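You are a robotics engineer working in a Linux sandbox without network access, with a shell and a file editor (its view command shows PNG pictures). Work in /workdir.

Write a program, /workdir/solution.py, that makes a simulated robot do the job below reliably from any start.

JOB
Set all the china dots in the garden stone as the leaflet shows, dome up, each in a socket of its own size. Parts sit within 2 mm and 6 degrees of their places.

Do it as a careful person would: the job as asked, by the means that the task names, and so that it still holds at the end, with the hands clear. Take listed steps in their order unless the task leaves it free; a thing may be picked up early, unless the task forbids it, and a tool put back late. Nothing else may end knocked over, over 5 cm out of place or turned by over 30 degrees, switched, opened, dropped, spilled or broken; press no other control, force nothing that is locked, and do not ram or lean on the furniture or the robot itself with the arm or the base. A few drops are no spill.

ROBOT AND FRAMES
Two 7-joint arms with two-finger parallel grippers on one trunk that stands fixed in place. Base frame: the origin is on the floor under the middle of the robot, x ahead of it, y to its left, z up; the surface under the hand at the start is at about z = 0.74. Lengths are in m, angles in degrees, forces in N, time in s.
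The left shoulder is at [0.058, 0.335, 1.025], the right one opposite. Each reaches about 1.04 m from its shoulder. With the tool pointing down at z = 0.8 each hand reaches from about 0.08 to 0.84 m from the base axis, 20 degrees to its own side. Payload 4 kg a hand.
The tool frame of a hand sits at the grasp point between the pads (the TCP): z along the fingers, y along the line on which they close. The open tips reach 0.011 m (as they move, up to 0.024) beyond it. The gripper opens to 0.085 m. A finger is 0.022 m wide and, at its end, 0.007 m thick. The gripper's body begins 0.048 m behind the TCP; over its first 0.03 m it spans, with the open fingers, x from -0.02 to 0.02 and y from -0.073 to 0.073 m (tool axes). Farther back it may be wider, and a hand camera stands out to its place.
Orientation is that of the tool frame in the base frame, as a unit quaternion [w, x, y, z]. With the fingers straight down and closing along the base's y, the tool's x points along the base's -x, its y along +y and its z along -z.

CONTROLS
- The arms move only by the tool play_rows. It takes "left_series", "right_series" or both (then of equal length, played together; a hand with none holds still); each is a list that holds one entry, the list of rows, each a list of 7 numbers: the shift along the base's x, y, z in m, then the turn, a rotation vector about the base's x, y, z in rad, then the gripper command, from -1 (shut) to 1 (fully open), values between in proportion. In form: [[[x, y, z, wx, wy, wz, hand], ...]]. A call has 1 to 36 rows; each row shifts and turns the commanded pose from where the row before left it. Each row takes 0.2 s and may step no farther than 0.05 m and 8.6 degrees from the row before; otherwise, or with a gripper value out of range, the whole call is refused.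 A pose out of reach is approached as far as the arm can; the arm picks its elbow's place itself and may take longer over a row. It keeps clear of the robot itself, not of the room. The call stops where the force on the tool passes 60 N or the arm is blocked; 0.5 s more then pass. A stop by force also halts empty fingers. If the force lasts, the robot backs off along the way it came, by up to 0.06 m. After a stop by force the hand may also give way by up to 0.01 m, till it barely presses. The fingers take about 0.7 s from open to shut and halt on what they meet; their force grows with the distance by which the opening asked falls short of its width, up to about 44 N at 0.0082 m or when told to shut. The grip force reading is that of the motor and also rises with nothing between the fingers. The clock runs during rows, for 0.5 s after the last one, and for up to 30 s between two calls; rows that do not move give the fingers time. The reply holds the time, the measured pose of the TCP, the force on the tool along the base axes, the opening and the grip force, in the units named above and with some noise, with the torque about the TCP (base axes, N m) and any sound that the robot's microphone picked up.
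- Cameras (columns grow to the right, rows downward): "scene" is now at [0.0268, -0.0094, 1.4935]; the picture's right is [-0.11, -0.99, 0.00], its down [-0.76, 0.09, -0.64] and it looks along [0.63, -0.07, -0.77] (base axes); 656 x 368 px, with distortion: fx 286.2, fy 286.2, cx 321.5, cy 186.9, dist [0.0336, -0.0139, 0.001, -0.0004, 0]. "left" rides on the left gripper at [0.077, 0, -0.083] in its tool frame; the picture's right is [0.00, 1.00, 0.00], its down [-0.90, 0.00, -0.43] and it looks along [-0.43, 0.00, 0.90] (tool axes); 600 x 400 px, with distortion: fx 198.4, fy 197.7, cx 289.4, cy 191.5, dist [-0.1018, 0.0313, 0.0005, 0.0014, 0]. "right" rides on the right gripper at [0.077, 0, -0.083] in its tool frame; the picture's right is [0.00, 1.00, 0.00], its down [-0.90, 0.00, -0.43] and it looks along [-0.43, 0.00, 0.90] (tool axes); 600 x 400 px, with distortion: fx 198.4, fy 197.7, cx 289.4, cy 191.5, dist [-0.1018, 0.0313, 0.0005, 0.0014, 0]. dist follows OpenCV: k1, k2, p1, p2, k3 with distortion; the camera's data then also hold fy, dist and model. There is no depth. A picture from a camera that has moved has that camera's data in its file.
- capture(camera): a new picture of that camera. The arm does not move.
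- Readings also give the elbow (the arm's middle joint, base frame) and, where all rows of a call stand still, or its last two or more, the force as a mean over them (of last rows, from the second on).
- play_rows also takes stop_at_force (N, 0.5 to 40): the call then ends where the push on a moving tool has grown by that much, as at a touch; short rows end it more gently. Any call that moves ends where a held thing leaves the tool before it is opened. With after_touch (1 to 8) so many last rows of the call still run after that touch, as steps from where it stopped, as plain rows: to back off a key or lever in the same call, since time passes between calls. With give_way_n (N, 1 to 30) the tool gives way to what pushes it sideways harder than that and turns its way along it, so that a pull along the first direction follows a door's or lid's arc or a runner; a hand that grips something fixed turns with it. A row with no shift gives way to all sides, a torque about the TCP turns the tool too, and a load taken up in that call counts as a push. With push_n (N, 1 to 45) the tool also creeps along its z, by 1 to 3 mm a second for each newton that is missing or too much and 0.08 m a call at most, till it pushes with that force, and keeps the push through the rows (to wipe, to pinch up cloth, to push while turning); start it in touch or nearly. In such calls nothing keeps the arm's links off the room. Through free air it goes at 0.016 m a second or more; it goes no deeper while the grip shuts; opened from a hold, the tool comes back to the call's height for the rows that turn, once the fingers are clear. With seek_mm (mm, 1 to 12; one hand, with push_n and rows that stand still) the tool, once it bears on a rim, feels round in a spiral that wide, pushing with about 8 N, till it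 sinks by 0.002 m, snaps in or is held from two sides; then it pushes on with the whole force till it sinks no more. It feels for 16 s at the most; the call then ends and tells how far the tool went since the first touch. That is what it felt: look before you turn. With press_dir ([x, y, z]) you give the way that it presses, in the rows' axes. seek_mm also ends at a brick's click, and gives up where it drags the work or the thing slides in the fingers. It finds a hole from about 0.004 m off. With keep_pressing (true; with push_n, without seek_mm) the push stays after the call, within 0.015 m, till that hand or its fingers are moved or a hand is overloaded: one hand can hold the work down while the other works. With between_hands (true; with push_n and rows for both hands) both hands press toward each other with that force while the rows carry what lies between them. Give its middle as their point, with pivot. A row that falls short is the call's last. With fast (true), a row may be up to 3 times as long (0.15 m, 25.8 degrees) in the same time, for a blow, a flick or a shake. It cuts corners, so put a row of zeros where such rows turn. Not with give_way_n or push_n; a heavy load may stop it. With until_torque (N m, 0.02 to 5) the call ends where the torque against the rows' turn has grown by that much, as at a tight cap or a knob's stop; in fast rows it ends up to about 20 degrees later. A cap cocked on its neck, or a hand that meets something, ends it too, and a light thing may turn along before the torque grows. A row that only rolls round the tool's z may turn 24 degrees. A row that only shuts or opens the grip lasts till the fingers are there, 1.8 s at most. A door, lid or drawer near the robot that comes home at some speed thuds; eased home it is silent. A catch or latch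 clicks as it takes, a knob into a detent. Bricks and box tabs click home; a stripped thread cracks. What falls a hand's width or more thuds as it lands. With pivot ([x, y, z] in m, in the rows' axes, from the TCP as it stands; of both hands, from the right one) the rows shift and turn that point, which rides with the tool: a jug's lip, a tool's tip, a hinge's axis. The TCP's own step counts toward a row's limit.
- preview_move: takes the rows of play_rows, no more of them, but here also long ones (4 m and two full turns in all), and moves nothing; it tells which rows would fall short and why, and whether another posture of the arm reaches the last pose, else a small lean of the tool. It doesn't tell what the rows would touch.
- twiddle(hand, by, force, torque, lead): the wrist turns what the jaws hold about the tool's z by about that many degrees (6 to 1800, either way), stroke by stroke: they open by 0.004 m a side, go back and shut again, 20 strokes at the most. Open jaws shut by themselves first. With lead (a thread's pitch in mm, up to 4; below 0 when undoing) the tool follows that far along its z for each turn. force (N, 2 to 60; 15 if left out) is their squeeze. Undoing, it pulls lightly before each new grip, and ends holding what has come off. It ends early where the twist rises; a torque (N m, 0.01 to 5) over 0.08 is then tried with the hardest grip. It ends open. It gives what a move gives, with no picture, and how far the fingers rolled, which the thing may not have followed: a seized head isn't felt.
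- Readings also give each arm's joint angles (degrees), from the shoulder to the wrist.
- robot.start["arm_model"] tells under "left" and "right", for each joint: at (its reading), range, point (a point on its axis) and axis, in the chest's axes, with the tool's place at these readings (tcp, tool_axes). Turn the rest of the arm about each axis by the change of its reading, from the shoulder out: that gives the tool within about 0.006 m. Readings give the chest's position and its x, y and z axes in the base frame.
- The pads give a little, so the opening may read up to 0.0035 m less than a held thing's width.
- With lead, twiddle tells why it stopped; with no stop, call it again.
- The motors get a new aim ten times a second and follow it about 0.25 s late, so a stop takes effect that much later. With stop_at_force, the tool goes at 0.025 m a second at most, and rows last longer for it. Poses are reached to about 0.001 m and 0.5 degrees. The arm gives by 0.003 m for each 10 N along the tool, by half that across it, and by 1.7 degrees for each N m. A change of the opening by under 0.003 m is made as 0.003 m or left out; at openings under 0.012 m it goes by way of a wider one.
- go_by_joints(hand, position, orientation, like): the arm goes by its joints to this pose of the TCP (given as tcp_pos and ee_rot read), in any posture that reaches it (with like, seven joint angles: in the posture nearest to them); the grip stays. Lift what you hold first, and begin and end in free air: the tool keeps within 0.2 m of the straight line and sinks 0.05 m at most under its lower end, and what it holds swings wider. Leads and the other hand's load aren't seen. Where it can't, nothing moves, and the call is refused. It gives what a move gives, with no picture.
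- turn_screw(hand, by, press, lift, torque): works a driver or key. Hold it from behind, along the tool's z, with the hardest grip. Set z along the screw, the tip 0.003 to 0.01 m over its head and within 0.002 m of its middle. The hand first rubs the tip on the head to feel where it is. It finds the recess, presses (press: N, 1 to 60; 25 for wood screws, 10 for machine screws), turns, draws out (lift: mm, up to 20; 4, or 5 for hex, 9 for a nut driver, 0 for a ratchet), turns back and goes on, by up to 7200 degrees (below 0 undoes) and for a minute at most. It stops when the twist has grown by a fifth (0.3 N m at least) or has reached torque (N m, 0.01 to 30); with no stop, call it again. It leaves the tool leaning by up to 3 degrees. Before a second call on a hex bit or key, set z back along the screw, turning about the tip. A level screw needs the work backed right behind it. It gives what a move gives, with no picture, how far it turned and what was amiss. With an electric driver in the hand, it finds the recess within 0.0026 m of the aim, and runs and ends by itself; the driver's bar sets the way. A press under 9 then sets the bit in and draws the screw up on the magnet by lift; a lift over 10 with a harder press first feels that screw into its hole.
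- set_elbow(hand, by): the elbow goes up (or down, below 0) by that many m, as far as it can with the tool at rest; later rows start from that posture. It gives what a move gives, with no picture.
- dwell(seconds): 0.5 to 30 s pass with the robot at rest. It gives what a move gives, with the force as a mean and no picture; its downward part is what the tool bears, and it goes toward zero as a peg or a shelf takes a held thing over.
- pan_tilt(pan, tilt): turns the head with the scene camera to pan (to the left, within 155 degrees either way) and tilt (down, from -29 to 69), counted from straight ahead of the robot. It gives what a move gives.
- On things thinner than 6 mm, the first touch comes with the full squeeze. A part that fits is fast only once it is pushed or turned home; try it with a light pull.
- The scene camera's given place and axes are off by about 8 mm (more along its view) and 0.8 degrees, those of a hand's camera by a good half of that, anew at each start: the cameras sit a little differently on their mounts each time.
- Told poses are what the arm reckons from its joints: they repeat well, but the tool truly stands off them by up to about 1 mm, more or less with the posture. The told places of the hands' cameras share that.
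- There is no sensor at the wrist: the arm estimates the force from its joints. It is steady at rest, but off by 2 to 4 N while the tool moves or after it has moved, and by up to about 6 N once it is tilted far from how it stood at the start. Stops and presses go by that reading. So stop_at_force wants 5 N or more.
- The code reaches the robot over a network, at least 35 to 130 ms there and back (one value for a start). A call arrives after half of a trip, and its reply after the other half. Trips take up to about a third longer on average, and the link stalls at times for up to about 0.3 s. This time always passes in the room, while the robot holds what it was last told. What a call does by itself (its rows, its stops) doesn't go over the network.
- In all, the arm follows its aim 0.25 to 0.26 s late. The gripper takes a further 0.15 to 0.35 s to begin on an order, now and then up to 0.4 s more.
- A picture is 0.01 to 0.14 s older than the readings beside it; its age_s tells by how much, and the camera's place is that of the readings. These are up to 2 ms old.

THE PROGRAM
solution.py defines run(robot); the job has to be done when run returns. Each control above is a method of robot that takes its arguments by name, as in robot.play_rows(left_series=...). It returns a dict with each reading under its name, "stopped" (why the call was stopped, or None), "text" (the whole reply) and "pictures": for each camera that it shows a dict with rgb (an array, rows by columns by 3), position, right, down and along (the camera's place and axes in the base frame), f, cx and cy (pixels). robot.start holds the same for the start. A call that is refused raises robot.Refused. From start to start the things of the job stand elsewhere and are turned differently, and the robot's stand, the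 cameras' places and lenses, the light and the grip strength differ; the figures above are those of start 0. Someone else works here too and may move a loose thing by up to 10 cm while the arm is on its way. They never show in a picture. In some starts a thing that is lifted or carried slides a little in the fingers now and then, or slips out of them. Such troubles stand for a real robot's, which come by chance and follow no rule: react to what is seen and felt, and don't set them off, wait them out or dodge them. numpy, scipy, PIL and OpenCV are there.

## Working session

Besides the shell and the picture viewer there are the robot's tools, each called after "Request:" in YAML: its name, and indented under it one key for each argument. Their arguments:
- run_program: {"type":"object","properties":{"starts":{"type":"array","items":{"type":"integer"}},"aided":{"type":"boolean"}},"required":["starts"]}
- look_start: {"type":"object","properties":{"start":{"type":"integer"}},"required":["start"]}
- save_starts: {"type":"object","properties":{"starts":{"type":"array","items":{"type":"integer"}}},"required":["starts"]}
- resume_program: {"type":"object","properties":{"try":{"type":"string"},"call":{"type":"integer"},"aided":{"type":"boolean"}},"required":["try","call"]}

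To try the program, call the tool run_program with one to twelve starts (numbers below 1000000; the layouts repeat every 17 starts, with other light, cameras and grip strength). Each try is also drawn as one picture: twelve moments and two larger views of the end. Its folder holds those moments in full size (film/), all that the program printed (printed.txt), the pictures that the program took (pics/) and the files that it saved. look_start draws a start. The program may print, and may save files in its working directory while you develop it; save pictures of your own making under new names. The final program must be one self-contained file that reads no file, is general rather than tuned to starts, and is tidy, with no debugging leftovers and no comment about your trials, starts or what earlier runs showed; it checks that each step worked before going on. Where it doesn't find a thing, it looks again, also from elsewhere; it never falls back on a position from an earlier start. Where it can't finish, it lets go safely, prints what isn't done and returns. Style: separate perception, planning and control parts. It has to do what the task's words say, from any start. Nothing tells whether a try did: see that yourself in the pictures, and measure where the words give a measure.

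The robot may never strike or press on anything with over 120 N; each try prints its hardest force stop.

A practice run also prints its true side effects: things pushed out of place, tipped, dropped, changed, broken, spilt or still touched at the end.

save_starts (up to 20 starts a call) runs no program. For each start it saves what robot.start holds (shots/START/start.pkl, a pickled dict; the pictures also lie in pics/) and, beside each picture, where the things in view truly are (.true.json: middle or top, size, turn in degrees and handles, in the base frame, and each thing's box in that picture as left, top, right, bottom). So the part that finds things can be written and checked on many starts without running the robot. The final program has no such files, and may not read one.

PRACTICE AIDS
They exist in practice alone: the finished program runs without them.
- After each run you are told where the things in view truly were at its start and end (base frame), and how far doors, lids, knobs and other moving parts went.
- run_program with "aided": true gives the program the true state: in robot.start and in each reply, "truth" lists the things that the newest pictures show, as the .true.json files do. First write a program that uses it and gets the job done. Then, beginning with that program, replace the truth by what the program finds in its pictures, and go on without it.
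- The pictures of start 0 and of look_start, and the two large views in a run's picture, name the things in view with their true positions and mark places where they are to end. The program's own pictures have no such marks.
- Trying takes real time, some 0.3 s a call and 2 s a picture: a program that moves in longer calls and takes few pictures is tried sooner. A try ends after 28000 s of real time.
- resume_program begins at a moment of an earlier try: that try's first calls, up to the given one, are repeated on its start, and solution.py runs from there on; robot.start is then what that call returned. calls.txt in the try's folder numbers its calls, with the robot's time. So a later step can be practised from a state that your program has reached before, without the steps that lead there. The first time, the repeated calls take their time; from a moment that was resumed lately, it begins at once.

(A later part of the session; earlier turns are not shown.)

View /tmp/a.png

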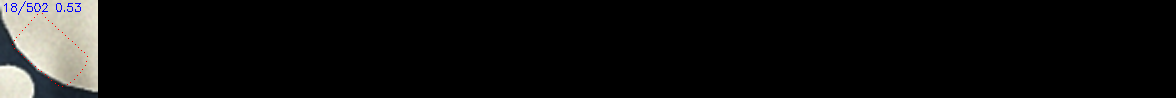

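```bash
cd /workdir && ls -la . src dev && cat build.sh env.sh && wc -l src/*.py && cat src/a_model.py
```

```text
.:
total 152
drwxr-xr-x 12 agent agent  4096 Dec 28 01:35 .
drwxr-xr-x 22 root  root   4096 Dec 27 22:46 ..
drwxr-xr-x  2 agent agent  4096 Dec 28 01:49 __pycache__
-rwxr-xr-x  1 agent agent   265 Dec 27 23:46 build.sh
drwxr-xr-x  2 agent agent  4096 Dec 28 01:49 dev
-rw-r--r--  1 agent agent    93 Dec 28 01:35 env.sh
drwxr-xr-x  2 agent agent  4096 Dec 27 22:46 pics
drwxr-xr-x 36 agent agent  4096 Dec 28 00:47 runs
drwxr-xr-x 19 agent agent  4096 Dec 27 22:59 shots
-rw-r--r--  1 agent agent 93162 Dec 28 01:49 solution.py
drwxr-xr-x  2 agent agent  4096 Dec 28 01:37 src
drwxr-xr-x  2 agent agent  4096 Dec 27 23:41 src_v0
drwxr-xr-x  2 agent agent  4096 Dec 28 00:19 src_v1
drwxr-xr-x  2 agent agent  4096 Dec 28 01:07 src_v2
drwxr-xr-x  3 agent agent  4096 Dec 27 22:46 start0
-rw-r--r--  1 agent agent   479 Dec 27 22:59 tt.py

dev:
total 400
drwxr-xr-x  2 agent agent   4096 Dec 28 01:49 .
drwxr-xr-x 12 agent agent   4096 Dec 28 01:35 ..
-rw-r--r--  1 agent agent 117178 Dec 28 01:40 S.pkl
-rw-r--r--  1 agent agent   1527 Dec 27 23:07 ba.pkl
-rw-r--r--  1 agent agent   2158 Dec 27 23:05 ba.py
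-rw-r--r--  1 agent agent   3872 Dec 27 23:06 ba2.py
-rw-r--r--  1 agent agent   1550 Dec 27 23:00 base.py
-rw-r--r--  1 agent agent  11855 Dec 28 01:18 cases.pkl
-rw-r--r--  1 agent agent    191 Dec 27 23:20 data.py
-rw-r--r--  1 agent agent    692 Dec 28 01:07 ds.py
-rw-r--r--  1 agent agent   1102 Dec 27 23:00 e1.py
-rw-r--r--  1 agent agent   2285 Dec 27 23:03 e2.py
-rw-r--r--  1 agent agent   1832 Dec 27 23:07 e3.py
-rw-r--r--  1 agent agent    760 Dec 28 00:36 endview.py
-rw-r--r--  1 agent agent   1494 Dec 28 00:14 fk.py
-rw-r--r--  1 agent agent   4699 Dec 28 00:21 hooks.py
-rw-r--r--  1 agent agent   1681 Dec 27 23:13 lay.py
-rw-r--r--  1 agent agent  88463 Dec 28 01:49 lib.py
-rw-r--r--  1 agent agent  33397 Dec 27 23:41 lib_v0.py
-rw-r--r--  1 agent agent   1689 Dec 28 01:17 mkcases.py
-rw-r--r--  1 agent agent    361 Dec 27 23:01 mont.py
-rw-r--r--  1 agent agent   7983 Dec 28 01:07 photo.py
-rw-r--r--  1 agent agent   2754 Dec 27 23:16 rec.py
-rw-r--r--  1 agent agent   3432 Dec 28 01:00 rl.py
-rw-r--r--  1 agent agent   1930 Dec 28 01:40 t_all.py
-rw-r--r--  1 agent agent   1334 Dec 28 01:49 t_drop.py
-rw-r--r--  1 agent agent   2435 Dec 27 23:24 t_fit.py
-rw-r--r--  1 agent agent    665 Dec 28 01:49 t_ghost.py
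-rw-r--r--  1 agent agent   2627 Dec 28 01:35 t_photo.py
-rw-r--r--  1 agent agent   1799 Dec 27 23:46 t_plan.py
-rw-r--r--  1 agent agent   1477 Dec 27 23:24 t_sight.py
-rw-r--r--  1 agent agent   1802 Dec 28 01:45 t_sock.py
-rw-r--r--  1 agent agent   1693 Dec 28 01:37 t_survey.py
-rw-r--r--  1 agent agent   1025 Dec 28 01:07 tune.py
-rw-r--r--  1 agent agent   5589 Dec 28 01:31 tune2.py
-rw-r--r--  1 agent agent   3484 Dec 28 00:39 x_flip.py
-rw-r--r--  1 agent agent   2534 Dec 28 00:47 x_flip2.py
-rw-r--r--  1 agent agent   1284 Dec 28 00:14 x_park.py

src:
total 100
drwxr-xr-x  2 agent agent  4096 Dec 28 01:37 .
drwxr-xr-x 12 agent agent  4096 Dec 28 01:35 ..
-rw-r--r--  1 agent agent 11754 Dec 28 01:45 a_model.py
-rw-r--r--  1 agent agent 11462 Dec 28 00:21 b_stone.py
-rw-r--r--  1 agent agent 23302 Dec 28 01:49 c_dots.py
-rw-r--r--  1 agent agent 15737 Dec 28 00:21 d_plan.py
-rw-r--r--  1 agent agent  6325 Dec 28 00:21 e_arm.py
-rw-r--r--  1 agent agent 19883 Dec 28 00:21 f_job.py
#!/bin/sh
cd /workdir; cat src/a_model.py src/b_stone.py src/c_dots.py src/d_plan.py src/e_arm.py src/f_job.py > dev/lib.py
if [ "$1" = final ]; then cp dev/lib.py solution.py; else cat dev/lib.py dev/hooks.py $1 > solution.py; fi
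python3 -m py_compile solution.py
export MALLOC_TRIM_THRESHOLD_=1000000000 MALLOC_MMAP_THRESHOLD_=1000000000 OMP_NUM_THREADS=1
  294 src/a_model.py
  237 src/b_stone.py
  421 src/c_dots.py
  312 src/d_plan.py
  135 src/e_arm.py
  426 src/f_job.py
 1825 total
"""Set the china dots in the garden stone, dome up, in the leaflet's order (largest first).

Parts of this file: model, perception, planning, control, and the job that uses them.
Lengths are in m, angles in degrees, places in the robot's base frame unless said otherwise.
"""
from copy import copy
from dataclasses import dataclass, field, replace
from functools import cached_property, lru_cache
from itertools import product

import cv2
import numpy as np
from scipy.spatial.transform import Rotation

# ======================================================================================
# Model: the kit, the work place and the robot's hands
# ======================================================================================

MM = 0.001
UP = np.array([0.0, 0.0, 1.0])


def mirrored(*quarter):
    """Rows (x, y, value) of a pattern with two mirror axes, from one quarter of it in mm."""
    rows = {(sx * x * MM, sy * y * MM, value) for x, y, value in quarter for sx in (1, -1) for sy in (1, -1)}
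    return np.array(sorted(rows))


# Dots by size, in the order of the leaflet's steps: a plain shank under a shallow dome.
SIZE_NAMES = ("largest", "large", "medium", "small", "smallest")
RADII = np.array([12.0, 10.3, 8.8, 7.6, 6.5]) * MM
SHANK = 18.3 * MM
DOME_RISE = 0.4                         # of the radius
FOOT_CHAMFER = 0.8 * MM

# The stone's frame: origin in the middle of its top, y along its length, x away from the robot.
STONE_HALF = np.array([0.106, 0.165])
PAINTED_DISCS = mirrored((0, 0, 31.5 * MM), (72.3, 0, 18.7 * MM), (0, 86.7, 25.6 * MM), (40.1, 16.6, 8.4 * MM),
                         (16.6, 40.1, 8.4 * MM), (51.9, 44.9, 7.9 * MM))
SOCKETS = mirrored((0, 128.7, 0), (25.9, 117.6, 1), (38.3, 95.9, 2), (37.0, 73.5, 3), (27.1, 56.2, 4))
PAINT_RISE = 0.4 * MM
SOCKET_DEPTH = 8.0 * MM

# What surrounds the stone, in its frame, as (x from, x to, y from, y to).
BOARD = (-0.12, 0.18, -0.40, 0.40)
TABLE = (-0.385, 0.40, -0.63, 0.63)
LEAFLET = (0.194, 0.40, -0.22, 0.22)
LEAFLET_HEIGHT, LEAFLET_SLOPE = 0.32, 0.2
SIDE_WALL_Y = -0.65
BOARD_BELOW_STONE = 28.0 * MM
TABLE_BELOW_STONE = 37.0 * MM
NOMINAL_TABLE_Z = 0.74

HANDS = ("left", "right")
OUTWARD = {"left": 1.0, "right": -1.0}
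SHOULDERS = {hand: np.array([0.058, 0.335 * OUTWARD[hand], 1.025]) for hand in HANDS}
UPPER_ARM, FOREARM, TCP_TO_WRIST = 0.421, 0.314, 0.309
CAMERA_IN_TOOL = np.array([0.077, 0.0, -0.083])
FULL_OPENING = 0.085
FINGER_HALF_WIDTH = 11.0 * MM


def unit(vector):
    return vector / np.linalg.norm(vector, axis=-1, keepdims=True)


def heading(angle):
    """The level unit vector at this angle from the base's x."""
    return np.array([np.cos(np.radians(angle)), np.sin(np.radians(angle)), 0.0])


def azimuth(vector):
    return float(np.degrees(np.arctan2(vector[1], vector[0])))


def wrapped(angle):
    return (angle + 180.0) % 360.0 - 180.0


def angle_between(first, second):
    return float(np.degrees(np.arccos(np.clip(unit(first) @ unit(second), -1.0, 1.0))))


def level_distance(first, second):
    return float(np.hypot(*(first - second)[:2]))


def about_z(angle):
    return np.column_stack([heading(angle), heading(angle + 90.0), UP])


def across(axis):
    """Two unit vectors at right angles to a unit axis and to each other."""
    first = unit(np.cross(axis, UP if abs(axis[2]) < 0.9 else heading(0.0)))
    return first, np.cross(axis, first)


def tip_reach(opening):
    """How far the finger tips stand beyond the TCP: they swing on links."""
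    link = 56.8 * MM
    return 24.0 * MM - link + np.sqrt(link ** 2 - (opening / 2 - 5.4 * MM) ** 2)


def box_points(x, y, z, pitch=1.0):
    """Points that fill a box, given by its three spans, at most a pitch apart."""
    spans = [np.linspace(low, high, int(np.ceil(abs(high - low) / pitch)) + 1) for low, high in (x, y, z)]
    return np.stack(np.meshgrid(*spans), axis=-1).reshape(-1, 3)


def loft(sections, pitch):
    """Points of a solid through sections (z, half width along x, y from, y to), from its front end back."""
    sections = np.array(sections)
    heights = np.linspace(sections[0, 0], sections[-1, 0], int(np.ceil(np.ptp(sections[:, 0]) / pitch)) + 1)
    half, inner, outer = (np.interp(-heights, -sections[:, 0], column) for column in sections.T[1:])
    return np.vstack([box_points((-w, w), (a, b), (z, z), pitch) for z, w, a, b in zip(heights, half, inner, outer)])


@lru_cache(maxsize=64)
def gripper_solids(opening, play=0.0):
    """The fingers, their links and the palm as convex sets of points in the tool's frame.

    They take in the room that each finger needs to open by a further play.
    """
    tip, pad, out, half = tip_reach(opening), opening / 2, opening / 2 + play, FINGER_HALF_WIDTH
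    finger = loft([(tip, half, pad, out + 0.0075), (tip - 0.008, half, pad, out + 0.0075),
                   (tip - 0.016, half, pad, out + 0.013), (tip - 0.036, half, pad, out + 0.017)], 4.5 * MM)
    links = loft([(tip - 0.039, 0.017, pad, out + 0.02), (tip - 0.048, 0.017, pad, out + 0.032),
                  (-0.065, 0.017, 0.008, 0.073), (-0.08, 0.017, 0.005, 0.073)], 0.018)
    palm = box_points((-0.0375, 0.0375), (-0.043, 0.043), (-0.08, -0.064), 0.019)
    return [solid * [1, side, 1] for solid in (finger, links) for side in (1, -1)] + [palm]


@lru_cache(maxsize=64)
def hand_points(opening, play):
    """All of a hand, with its camera and wrist, as points in the tool's frame."""
    camera = box_points((0.05, 0.105), (-0.065, 0.065), (-0.12, -0.07), 0.019)
    wrist = box_points((-0.05, 0.05), (-0.05, 0.05), (-TCP_TO_WRIST - 0.05, -0.11), 0.05)
    return np.vstack([*gripper_solids(opening, play), camera, wrist])


@dataclass(frozen=True)
class Pose:
    """A tool pose with the closing line level.

    yaw is the way the hand camera faces, not wrapped, so that it also tells the way round for
    the wrist. lean is the fingers' angle from straight down towards that side.
    """
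    position: np.ndarray
    yaw: float
    lean: float = 0.0

    @cached_property
    def axes(self):
        (cos_yaw, sin_yaw, _), (cos_lean, sin_lean, _) = heading(self.yaw), heading(self.lean)
        return np.array([[-cos_yaw * cos_lean, -sin_yaw, cos_yaw * sin_lean],
                         [-sin_yaw * cos_lean, cos_yaw, sin_yaw * sin_lean],
                         [-sin_lean, 0.0, -cos_lean]])

    @classmethod
    def bringing(cls, point_in_tool, place, yaw, lean):
        """The pose with this yaw and lean that brings a point of the tool to a place."""
        return cls(place - cls(place, yaw, lean).axes @ point_in_tool, yaw, lean)

    def to_base(self, points_in_tool):
        return points_in_tool @ self.axes.T + self.position

    def shifted(self, shift):
        return replace(self, position=self.position + shift)

    def at_height(self, z):
        return self.shifted((z - self.position[2]) * UP)

    def towards(self, other, part):
        return Pose(self.position + part * (other.position - self.position),
                    self.yaw + part * (other.yaw - self.yaw), self.lean + part * (other.lean - self.lean))


@dataclass(frozen=True)
class StonePose:
    origin: np.ndarray
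    yaw: float

    def to_base(self, local):
        return local @ about_z(self.yaw).T + self.origin

    def to_local(self, points):
        return (points - self.origin) @ about_z(self.yaw)

    def socket(self, index):
        """The middle of a socket's mouth."""
        return self.to_base(np.array([*SOCKETS[index, :2], 0.0]))


@dataclass(eq=False)
class Dot:
    middle: np.ndarray                  # of the shank
    axis: np.ndarray                    # from the foot to the dome
    size: int
    doubt: float = np.inf               # of the best look at it so far
    failed: list = field(default_factory=list)      # (hand, pose) of the picks that came to nothing
    turns: int = 0                      # how often the job has turned to it

    @property
    def radius(self):
        return RADII[self.size]

    @property
    def foot(self):
        return self.middle - self.axis * SHANK / 2

    @property
    def tilt(self):
        return angle_between(self.axis, UP)

    def profile(self, radius=None):
        """The dot's outline from its foot to its top, as (heights over its middle, radii)."""
        radius = radius or self.radius
        rings = [(-SHANK / 2 - 0.02 * MM, 0.0), (-SHANK / 2, radius - FOOT_CHAMFER), (FOOT_CHAMFER - SHANK / 2, radius)]
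        rings += [(SHANK / 2 + part * DOME_RISE * radius, np.sqrt(1 - part ** 2) * radius) for part in np.linspace(0, 1, 5)]
        return np.array(rings).T

    def become(self, seen, doubt):
        self.middle, self.axis, self.size, self.doubt = seen.middle, seen.axis, seen.size, doubt

    def moved(self, axes, shift):
        return replace(self, middle=axes @ self.middle + shift, axis=axes @ self.axis)


def in_box(local, box, margin=0.0):
    x, y = local[..., 0], local[..., 1]
    return (x > box[0] - margin) & (x < box[1] + margin) & (y > box[2] - margin) & (y < box[3] + margin)


def in_discs(local, discs, radii):
    return (np.linalg.norm(local[..., None, :2] - discs[:, :2], axis=-1) < radii).any(axis=-1)


def on_stone(local, margin=0.0):
    return np.linalg.norm(local[..., :2] / (STONE_HALF + margin), axis=-1) < 1.0


def resting_height(ground, axis, radius):
    """The height of a dot's middle where it touches level ground."""
    cos, sin = axis[2], np.hypot(*axis[:2])
    return ground + SHANK / 2 * abs(cos) + radius * np.hypot(sin, DOME_RISE * min(cos, 0.0))


@dataclass
class Bench:
    """What is known of the work place. frame is the stone's pose when it was first seen."""
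    frame: StonePose
    stone: StonePose
    loose: list = field(default_factory=list)
    filled: set = field(default_factory=set)

    def height(self, points, margin=0.0):
        """The height under points, with the board and the stone grown by a margin."""
        below = np.where(in_box(self.frame.to_local(points), BOARD, margin), BOARD_BELOW_STONE, TABLE_BELOW_STONE)
        return self.stone.origin[2] - below * ~on_stone(self.stone.to_local(points), margin)

    def heights_near(self, point, margin=6 * MM):
        """The heights that a dot near a point may rest on, from the lowest up."""
        return sorted({float(self.height(point, m)) for m in (-margin, 0.0, margin)})

    def socket_at(self, point, within):
        """The socket whose middle is within some distance of a point, or None."""
        distances = np.linalg.norm(self.stone.to_local(point)[:2] - SOCKETS[:, :2], axis=1)
        return int(distances.argmin()) if distances.min() < within else None

    def seated(self, socket):
        """The dot as it sits in this socket."""
        middle = self.stone.socket(socket) + (SHANK / 2 - SOCKET_DEPTH) * UP
        return Dot(middle, UP, int(SOCKETS[socket, 2]))

    def seat_of(self, dot):
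        """The socket that a dot sits in as it should, or None."""
        socket = self.socket_at(dot.middle, 1.7 * MM)
        seated = socket is not None and self.seated(socket)
        fits = seated and dot.size == seated.size and dot.tilt < 6.0 and abs(dot.middle[2] - seated.middle[2]) < 2.5 * MM
        return socket if fits else None

    def dots(self):
        return self.loose + [self.seated(socket) for socket in self.filled]

    def free_sockets(self, size=None):
        return [socket for socket, row in enumerate(SOCKETS) if size in (None, row[2]) and socket not in self.filled]

    def surplus(self, size):
        """How many more loose dots of a size are known than there are sockets for."""
        return sum(dot.size == size for dot in self.loose) - len(self.free_sockets(size))

    def is_on_stone(self, dot):
        return dot.middle[2] > self.stone.origin[2]
```

```bash
cd /workdir && cat src/b_stone.py
```

```text
# ======================================================================================
# Perception
# ======================================================================================

class View:
    """A picture with its camera. mount is the camera's offset (mm, mrad) from its told place."""

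    def __init__(self, picture, mount=None):
        self.picture = picture
        self.rgb = np.asarray(picture["rgb"], np.float32)
        self.focal = np.array([picture["f"], picture.get("fy", picture["f"])])
        self.centre = np.array([picture["cx"], picture["cy"]])
        self.dist = np.asarray(picture.get("dist", np.zeros(5)), float)
        self.grey = self.rgb.mean(axis=2)
        self.room = np.pad(np.ones(np.subtract(self.grey.shape, 2), np.float32), 1)
        self.room = self._room_beside([])
        self.set_mount(np.zeros(6) if mount is None else mount)

    def set_mount(self, mount):
        told = np.column_stack([self.picture[name] for name in ("right", "down", "along")])
        self.origin = np.asarray(self.picture["position"]) + told @ mount[:3] * MM
        self.axes = told @ Rotation.from_rotvec(mount[3:] * 1e-3).as_matrix()

    def project(self, points):
        local = (points - self.origin) @ self.axes
        depth = np.maximum(local[..., 2], 0.3 * np.hypot(local[..., 0], local[..., 1]) + 1e-6)
        x, y = local[..., 0] / depth, local[..., 1] / depth
        k1, k2, p1, p2, k3 = self.dist
        r2 = x * x + y * y
        radial = 1 + r2 * (k1 + r2 * (k2 + r2 * k3))
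        bent = np.stack([x * radial + 2 * p1 * x * y + p2 * (r2 + 2 * x * x),
                         y * radial + 2 * p2 * x * y + p1 * (r2 + 2 * y * y)], axis=-1)
        return bent * self.focal + self.centre

    def rays(self, pixels):
        flat = ((np.reshape(pixels, (-1, 1, 2)) - self.centre) / self.focal).astype(float)
        until = (cv2.TERM_CRITERIA_COUNT, 20, 0.0)
        plain = cv2.undistortPointsIter(flat, np.eye(3), self.dist, None, None, until)[:, 0]
        rays = unit(np.column_stack([plain, np.ones(len(plain))])) @ self.axes.T
        return rays.reshape(*np.shape(pixels)[:-1], 3)

    def on_level(self, pixels, z):
        """Where the pixels' rays meet the level plane at height z."""
        rays = self.rays(pixels)
        return self.origin + rays * (z - self.origin[2]) / np.minimum(rays[..., 2:], -0.02)

    def _room_beside(self, solids):
        """Each pixel's distance from the picture's edge, from what is hidden and from these solids."""
        free = (self.room > 0).astype(np.uint8)
        for points in solids:
            corners = cv2.convexHull(np.clip(self.project(points), -2000, 2000).astype(np.float32))
            cv2.fillConvexPoly(free, np.round(corners).astype(np.int32), 0)
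        return cv2.distanceTransform(free, cv2.DIST_L2, 3)

    def without(self, solids):
        """This view with convex solids, given by their points, blanked out."""
        view = copy(self)
        view.room = self._room_beside(solids)
        return view

    def shows(self, pixels, margin=3.0):
        """Whether pixels lie in the picture and clear of what is blanked out."""
        rows, columns = self.grey.shape
        u, v = np.moveaxis(np.clip(np.round(pixels), 0, [columns - 1, rows - 1]).astype(int), -1, 0)
        return self.room[v, u] > margin

    def slant(self, points):
        """The tangent of the angle from the vertical that points are seen under."""
        rays = points - self.origin
        return np.linalg.norm(rays[..., :2], axis=-1) / np.maximum(-rays[..., 2], MM)


def sample(image, pixels):
    """Interpolated values of an image at pixel places; pixels has the shape (rows, columns, 2)."""
    return cv2.remap(image, pixels.astype(np.float32), None, cv2.INTER_CUBIC, borderMode=cv2.BORDER_REPLICATE)


STEP = 0.25                             # pixels between the samples of a profile across an edge


def profiles_across(image, pixels, normals, reach):
    """The image's fall over one pixel along each normal, at offsets up to reach: (offsets, falls)."""
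    offsets = np.arange(-reach - 0.5, reach + 0.5 + STEP / 2, STEP)
    values = sample(image, pixels[:, None] + offsets[:, None] * normals[:, None])
    return offsets[2:-2], values[:, :-4] - values[:, 4:]


def peaks(offsets, response):
    """Place and height of each row's highest peak; the height is 0 where it lies at an end."""
    best = response.argmax(axis=1)
    inner = np.clip(best, 1, len(offsets) - 2)
    before, top, after = (response[np.arange(len(best)), inner + k] for k in (-1, 0, 1))
    fine = np.clip(0.5 * (before - after) / np.minimum(before - 2 * top + after, -1e-9), -1, 1)
    return offsets[inner] + STEP * fine, np.where(best == inner, np.maximum(top, 0.0), 0.0)


def robust_step(misses, start, spread, tolerance, weights=1.0, home=0.0):
    """One Gauss-Newton step on misses(x), soft against outliers, with a prior of home +- spread."""
    first = misses(start)
    slopes = np.column_stack([(misses(start + 0.01 * e) - first) / 0.01 for e in np.eye(len(start))])
    prior = 1.0 / np.asarray(spread, float) ** 2
    step = np.zeros(len(start))
    for _ in range(5):
        w = weights / (1 + ((first + slopes @ step) / tolerance) ** 2)
        step = -np.linalg.solve(slopes.T @ (slopes * w[:, None]) + np.diag(prior),
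                                slopes.T @ (w * first) + prior * (start - home))
    return start + step


# ---- the stone -----------------------------------------------------------------------

def stone_pattern(local):
    """+1 on the painted discs, -1 on the bare stone, 0 off it and round the sockets."""
    bare = on_stone(local, -6 * MM) & ~in_discs(local, SOCKETS, RADII[SOCKETS[:, 2].astype(int)] + 4 * MM)
    return np.where(in_discs(local, PAINTED_DISCS, PAINTED_DISCS[:, 2]), 1.0, -1.0 * bare)


def level_grid(middle, half, pitch):
    steps = np.arange(-round(half / pitch), round(half / pitch) + 1) * pitch
    return middle + np.stack(np.broadcast_arrays(steps[:, None], steps[None, :], 0.0), axis=-1)


def match_stone(view, middle, distance, yaws, pitch):
    """The best match of the painted pattern within a distance of middle: (StonePose, likeness)."""
    grid = level_grid(middle, STONE_HALF[1] + distance, pitch)
    pixels = view.project(grid)
    seen = view.shows(pixels).astype(np.float32)
    light = np.log(np.maximum(sample(view.grey, pixels), 8.0)) * seen
    patch = level_grid(np.zeros(3), STONE_HALF[1], pitch)
    best = (None, -1.0)
    for yaw in yaws:
        pattern = stone_pattern(patch @ about_z(yaw)).astype(np.float32)
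        area = np.abs(pattern)
        count, sum_p, sum_l, sum_ll, sum_lp = (
            cv2.matchTemplate(image, template, cv2.TM_CCORR).astype(float) for image, template in
            ((seen, area), (seen, pattern), (light, area), (light * light, area), (light, pattern)))
        n = np.maximum(count, 1.0)
        spread = np.maximum(n - sum_p ** 2 / n, 1.0) * np.maximum(sum_ll - sum_l ** 2 / n, 0.05 * n)
        likeness = (sum_lp - sum_l * sum_p / n) / np.sqrt(spread) * (count > 0.3 * area.sum())
        i, j = np.unravel_index(likeness.argmax(), likeness.shape)
        if likeness[i, j] > best[1]:
            best = (StonePose(grid[i + len(patch) // 2, j + len(patch) // 2], float(yaw)), float(likeness[i, j]))
    return best


def spot_stone(view):
    """The stone's rough pose from an overview picture, or None."""
    middle = np.array([0.6, 0.0, NOMINAL_TABLE_Z + TABLE_BELOW_STONE])
    rough, _ = match_stone(view, middle, 0.35, np.arange(-90, 90, 6), 4 * MM)
    stone, likeness = match_stone(view, rough.origin, 0.012, rough.yaw + np.arange(-4, 5), 2 * MM)
    return stone if likeness > 0.65 else None


def disc_rims():
    """Points round the painted discs and their outward directions, in the stone's frame."""
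    outward = [np.array([heading(a) for a in np.linspace(0, 360, int(np.sqrt(r / MM) * 8), endpoint=False)])
               for r in PAINTED_DISCS[:, 2]]
    points = [np.array([x, y, PAINT_RISE]) + r * out for (x, y, r), out in zip(PAINTED_DISCS, outward)]
    return np.vstack(points), np.vstack(outward)


RIM_POINTS, RIM_OUTWARD = disc_rims()


@dataclass
class Trace:
    """Edges of the painted discs as found in one view."""
    view: View
    points: np.ndarray
    pixels: np.ndarray
    normals: np.ndarray

    def misses(self, points_in_base):
        return np.sum((self.view.project(points_in_base) - self.pixels) * self.normals, axis=1)


def trace_discs(view, place, reach):
    """Search the discs' edges within reach pixels of where place(points) puts them."""
    pixels = view.project(place(RIM_POINTS))
    along = unit(view.project(place(RIM_POINTS + MM * np.cross(UP, RIM_OUTWARD))) - pixels + 1e-9)
    normals = np.column_stack([-along[:, 1], along[:, 0]])
    outward = view.project(place(RIM_POINTS + MM * RIM_OUTWARD)) - pixels
    normals *= np.sign(np.sum(normals * outward, axis=1))[:, None]
    offset, strength = peaks(*profiles_across(view.grey, pixels, normals, reach))
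    pixels = pixels + offset[:, None] * normals
    beyond = sample(view.grey, (pixels + 2.0 * normals)[:, None])[:, 0]
    good = view.shows(pixels) & (strength > 10.0) & (strength > 0.2 * beyond)
    return Trace(view, RIM_POINTS[good], pixels[good], normals[good])


def fit_stone(view, guess, leeway):
    """Fit the stone to one view: (StonePose, Trace), or None where it isn't seen well.

    leeway is how far (mm) the view's height may be off; it lets the stone tip a little too.
    """
    def placed(x):
        turn = Rotation.from_rotvec(x[3:6] * 1e-3).as_matrix()
        return lambda points: (guess.to_base(points) - guess.origin) @ turn.T + guess.origin + x[:3] * MM

    x = np.zeros(7)
    for reach in (6.0, 4.0, 2.5, 1.5):
        trace = trace_discs(view, placed(x), reach)
        if len(trace.points) < 45:
            return None
        x = robust_step(lambda y: trace.misses(placed(y)(trace.points)) + y[6], x,
                        [20, 20, leeway, leeway, leeway, 100, 0.5], 0.15 * reach + 0.1)
    if np.sum(np.abs(trace.misses(placed(x)(trace.points)) + x[6]) < 0.4) < max(45, 0.6 * len(trace.points)):
        return None
    return StonePose(guess.origin + x[:3] * MM, guess.yaw + np.degrees(x[5] * 1e-3)), trace


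def find_stone(view, guess, distance, leeway):
    """Like fit_stone, for a guess that may be off by some distance."""
    turns = np.arange(-1, 1.1, 0.25) * max(4.0, 100 * distance)
    rough, likeness = match_stone(view, guess.origin, distance, guess.yaw + turns, 1.5 * MM)
    return fit_stone(view, rough, leeway) if likeness > 0.5 else None


def calibrate(traces, guess):
    """A hand camera's mount and the stone's pose, from views with the tool turned and leant."""
    def stone_at(x):
        return StonePose(guess.origin + x[6:9] * MM, guess.yaw + np.degrees(x[9] * 1e-3))

    def misses(x):
        parts = []
        for trace, arm_error in zip(traces, x[11:].reshape(-1, 3)):
            trace.view.set_mount(x[:6])
            parts.append(trace.misses(stone_at(x).to_base(trace.points) + arm_error * MM) + x[10])
        return np.concatenate(parts)

    spread = np.concatenate([[5, 5, 5, 10, 10, 10, 50, 50, 1.5, 200, 0.5], np.full(3 * len(traces), 0.3)])
    x = np.zeros(len(spread))
    for tolerance in (10.0, 2.0, 0.5, 0.3):
        x = robust_step(misses, x, spread, tolerance)
    return x[:6], stone_at(x), float(np.median(np.abs(misses(x))))
```

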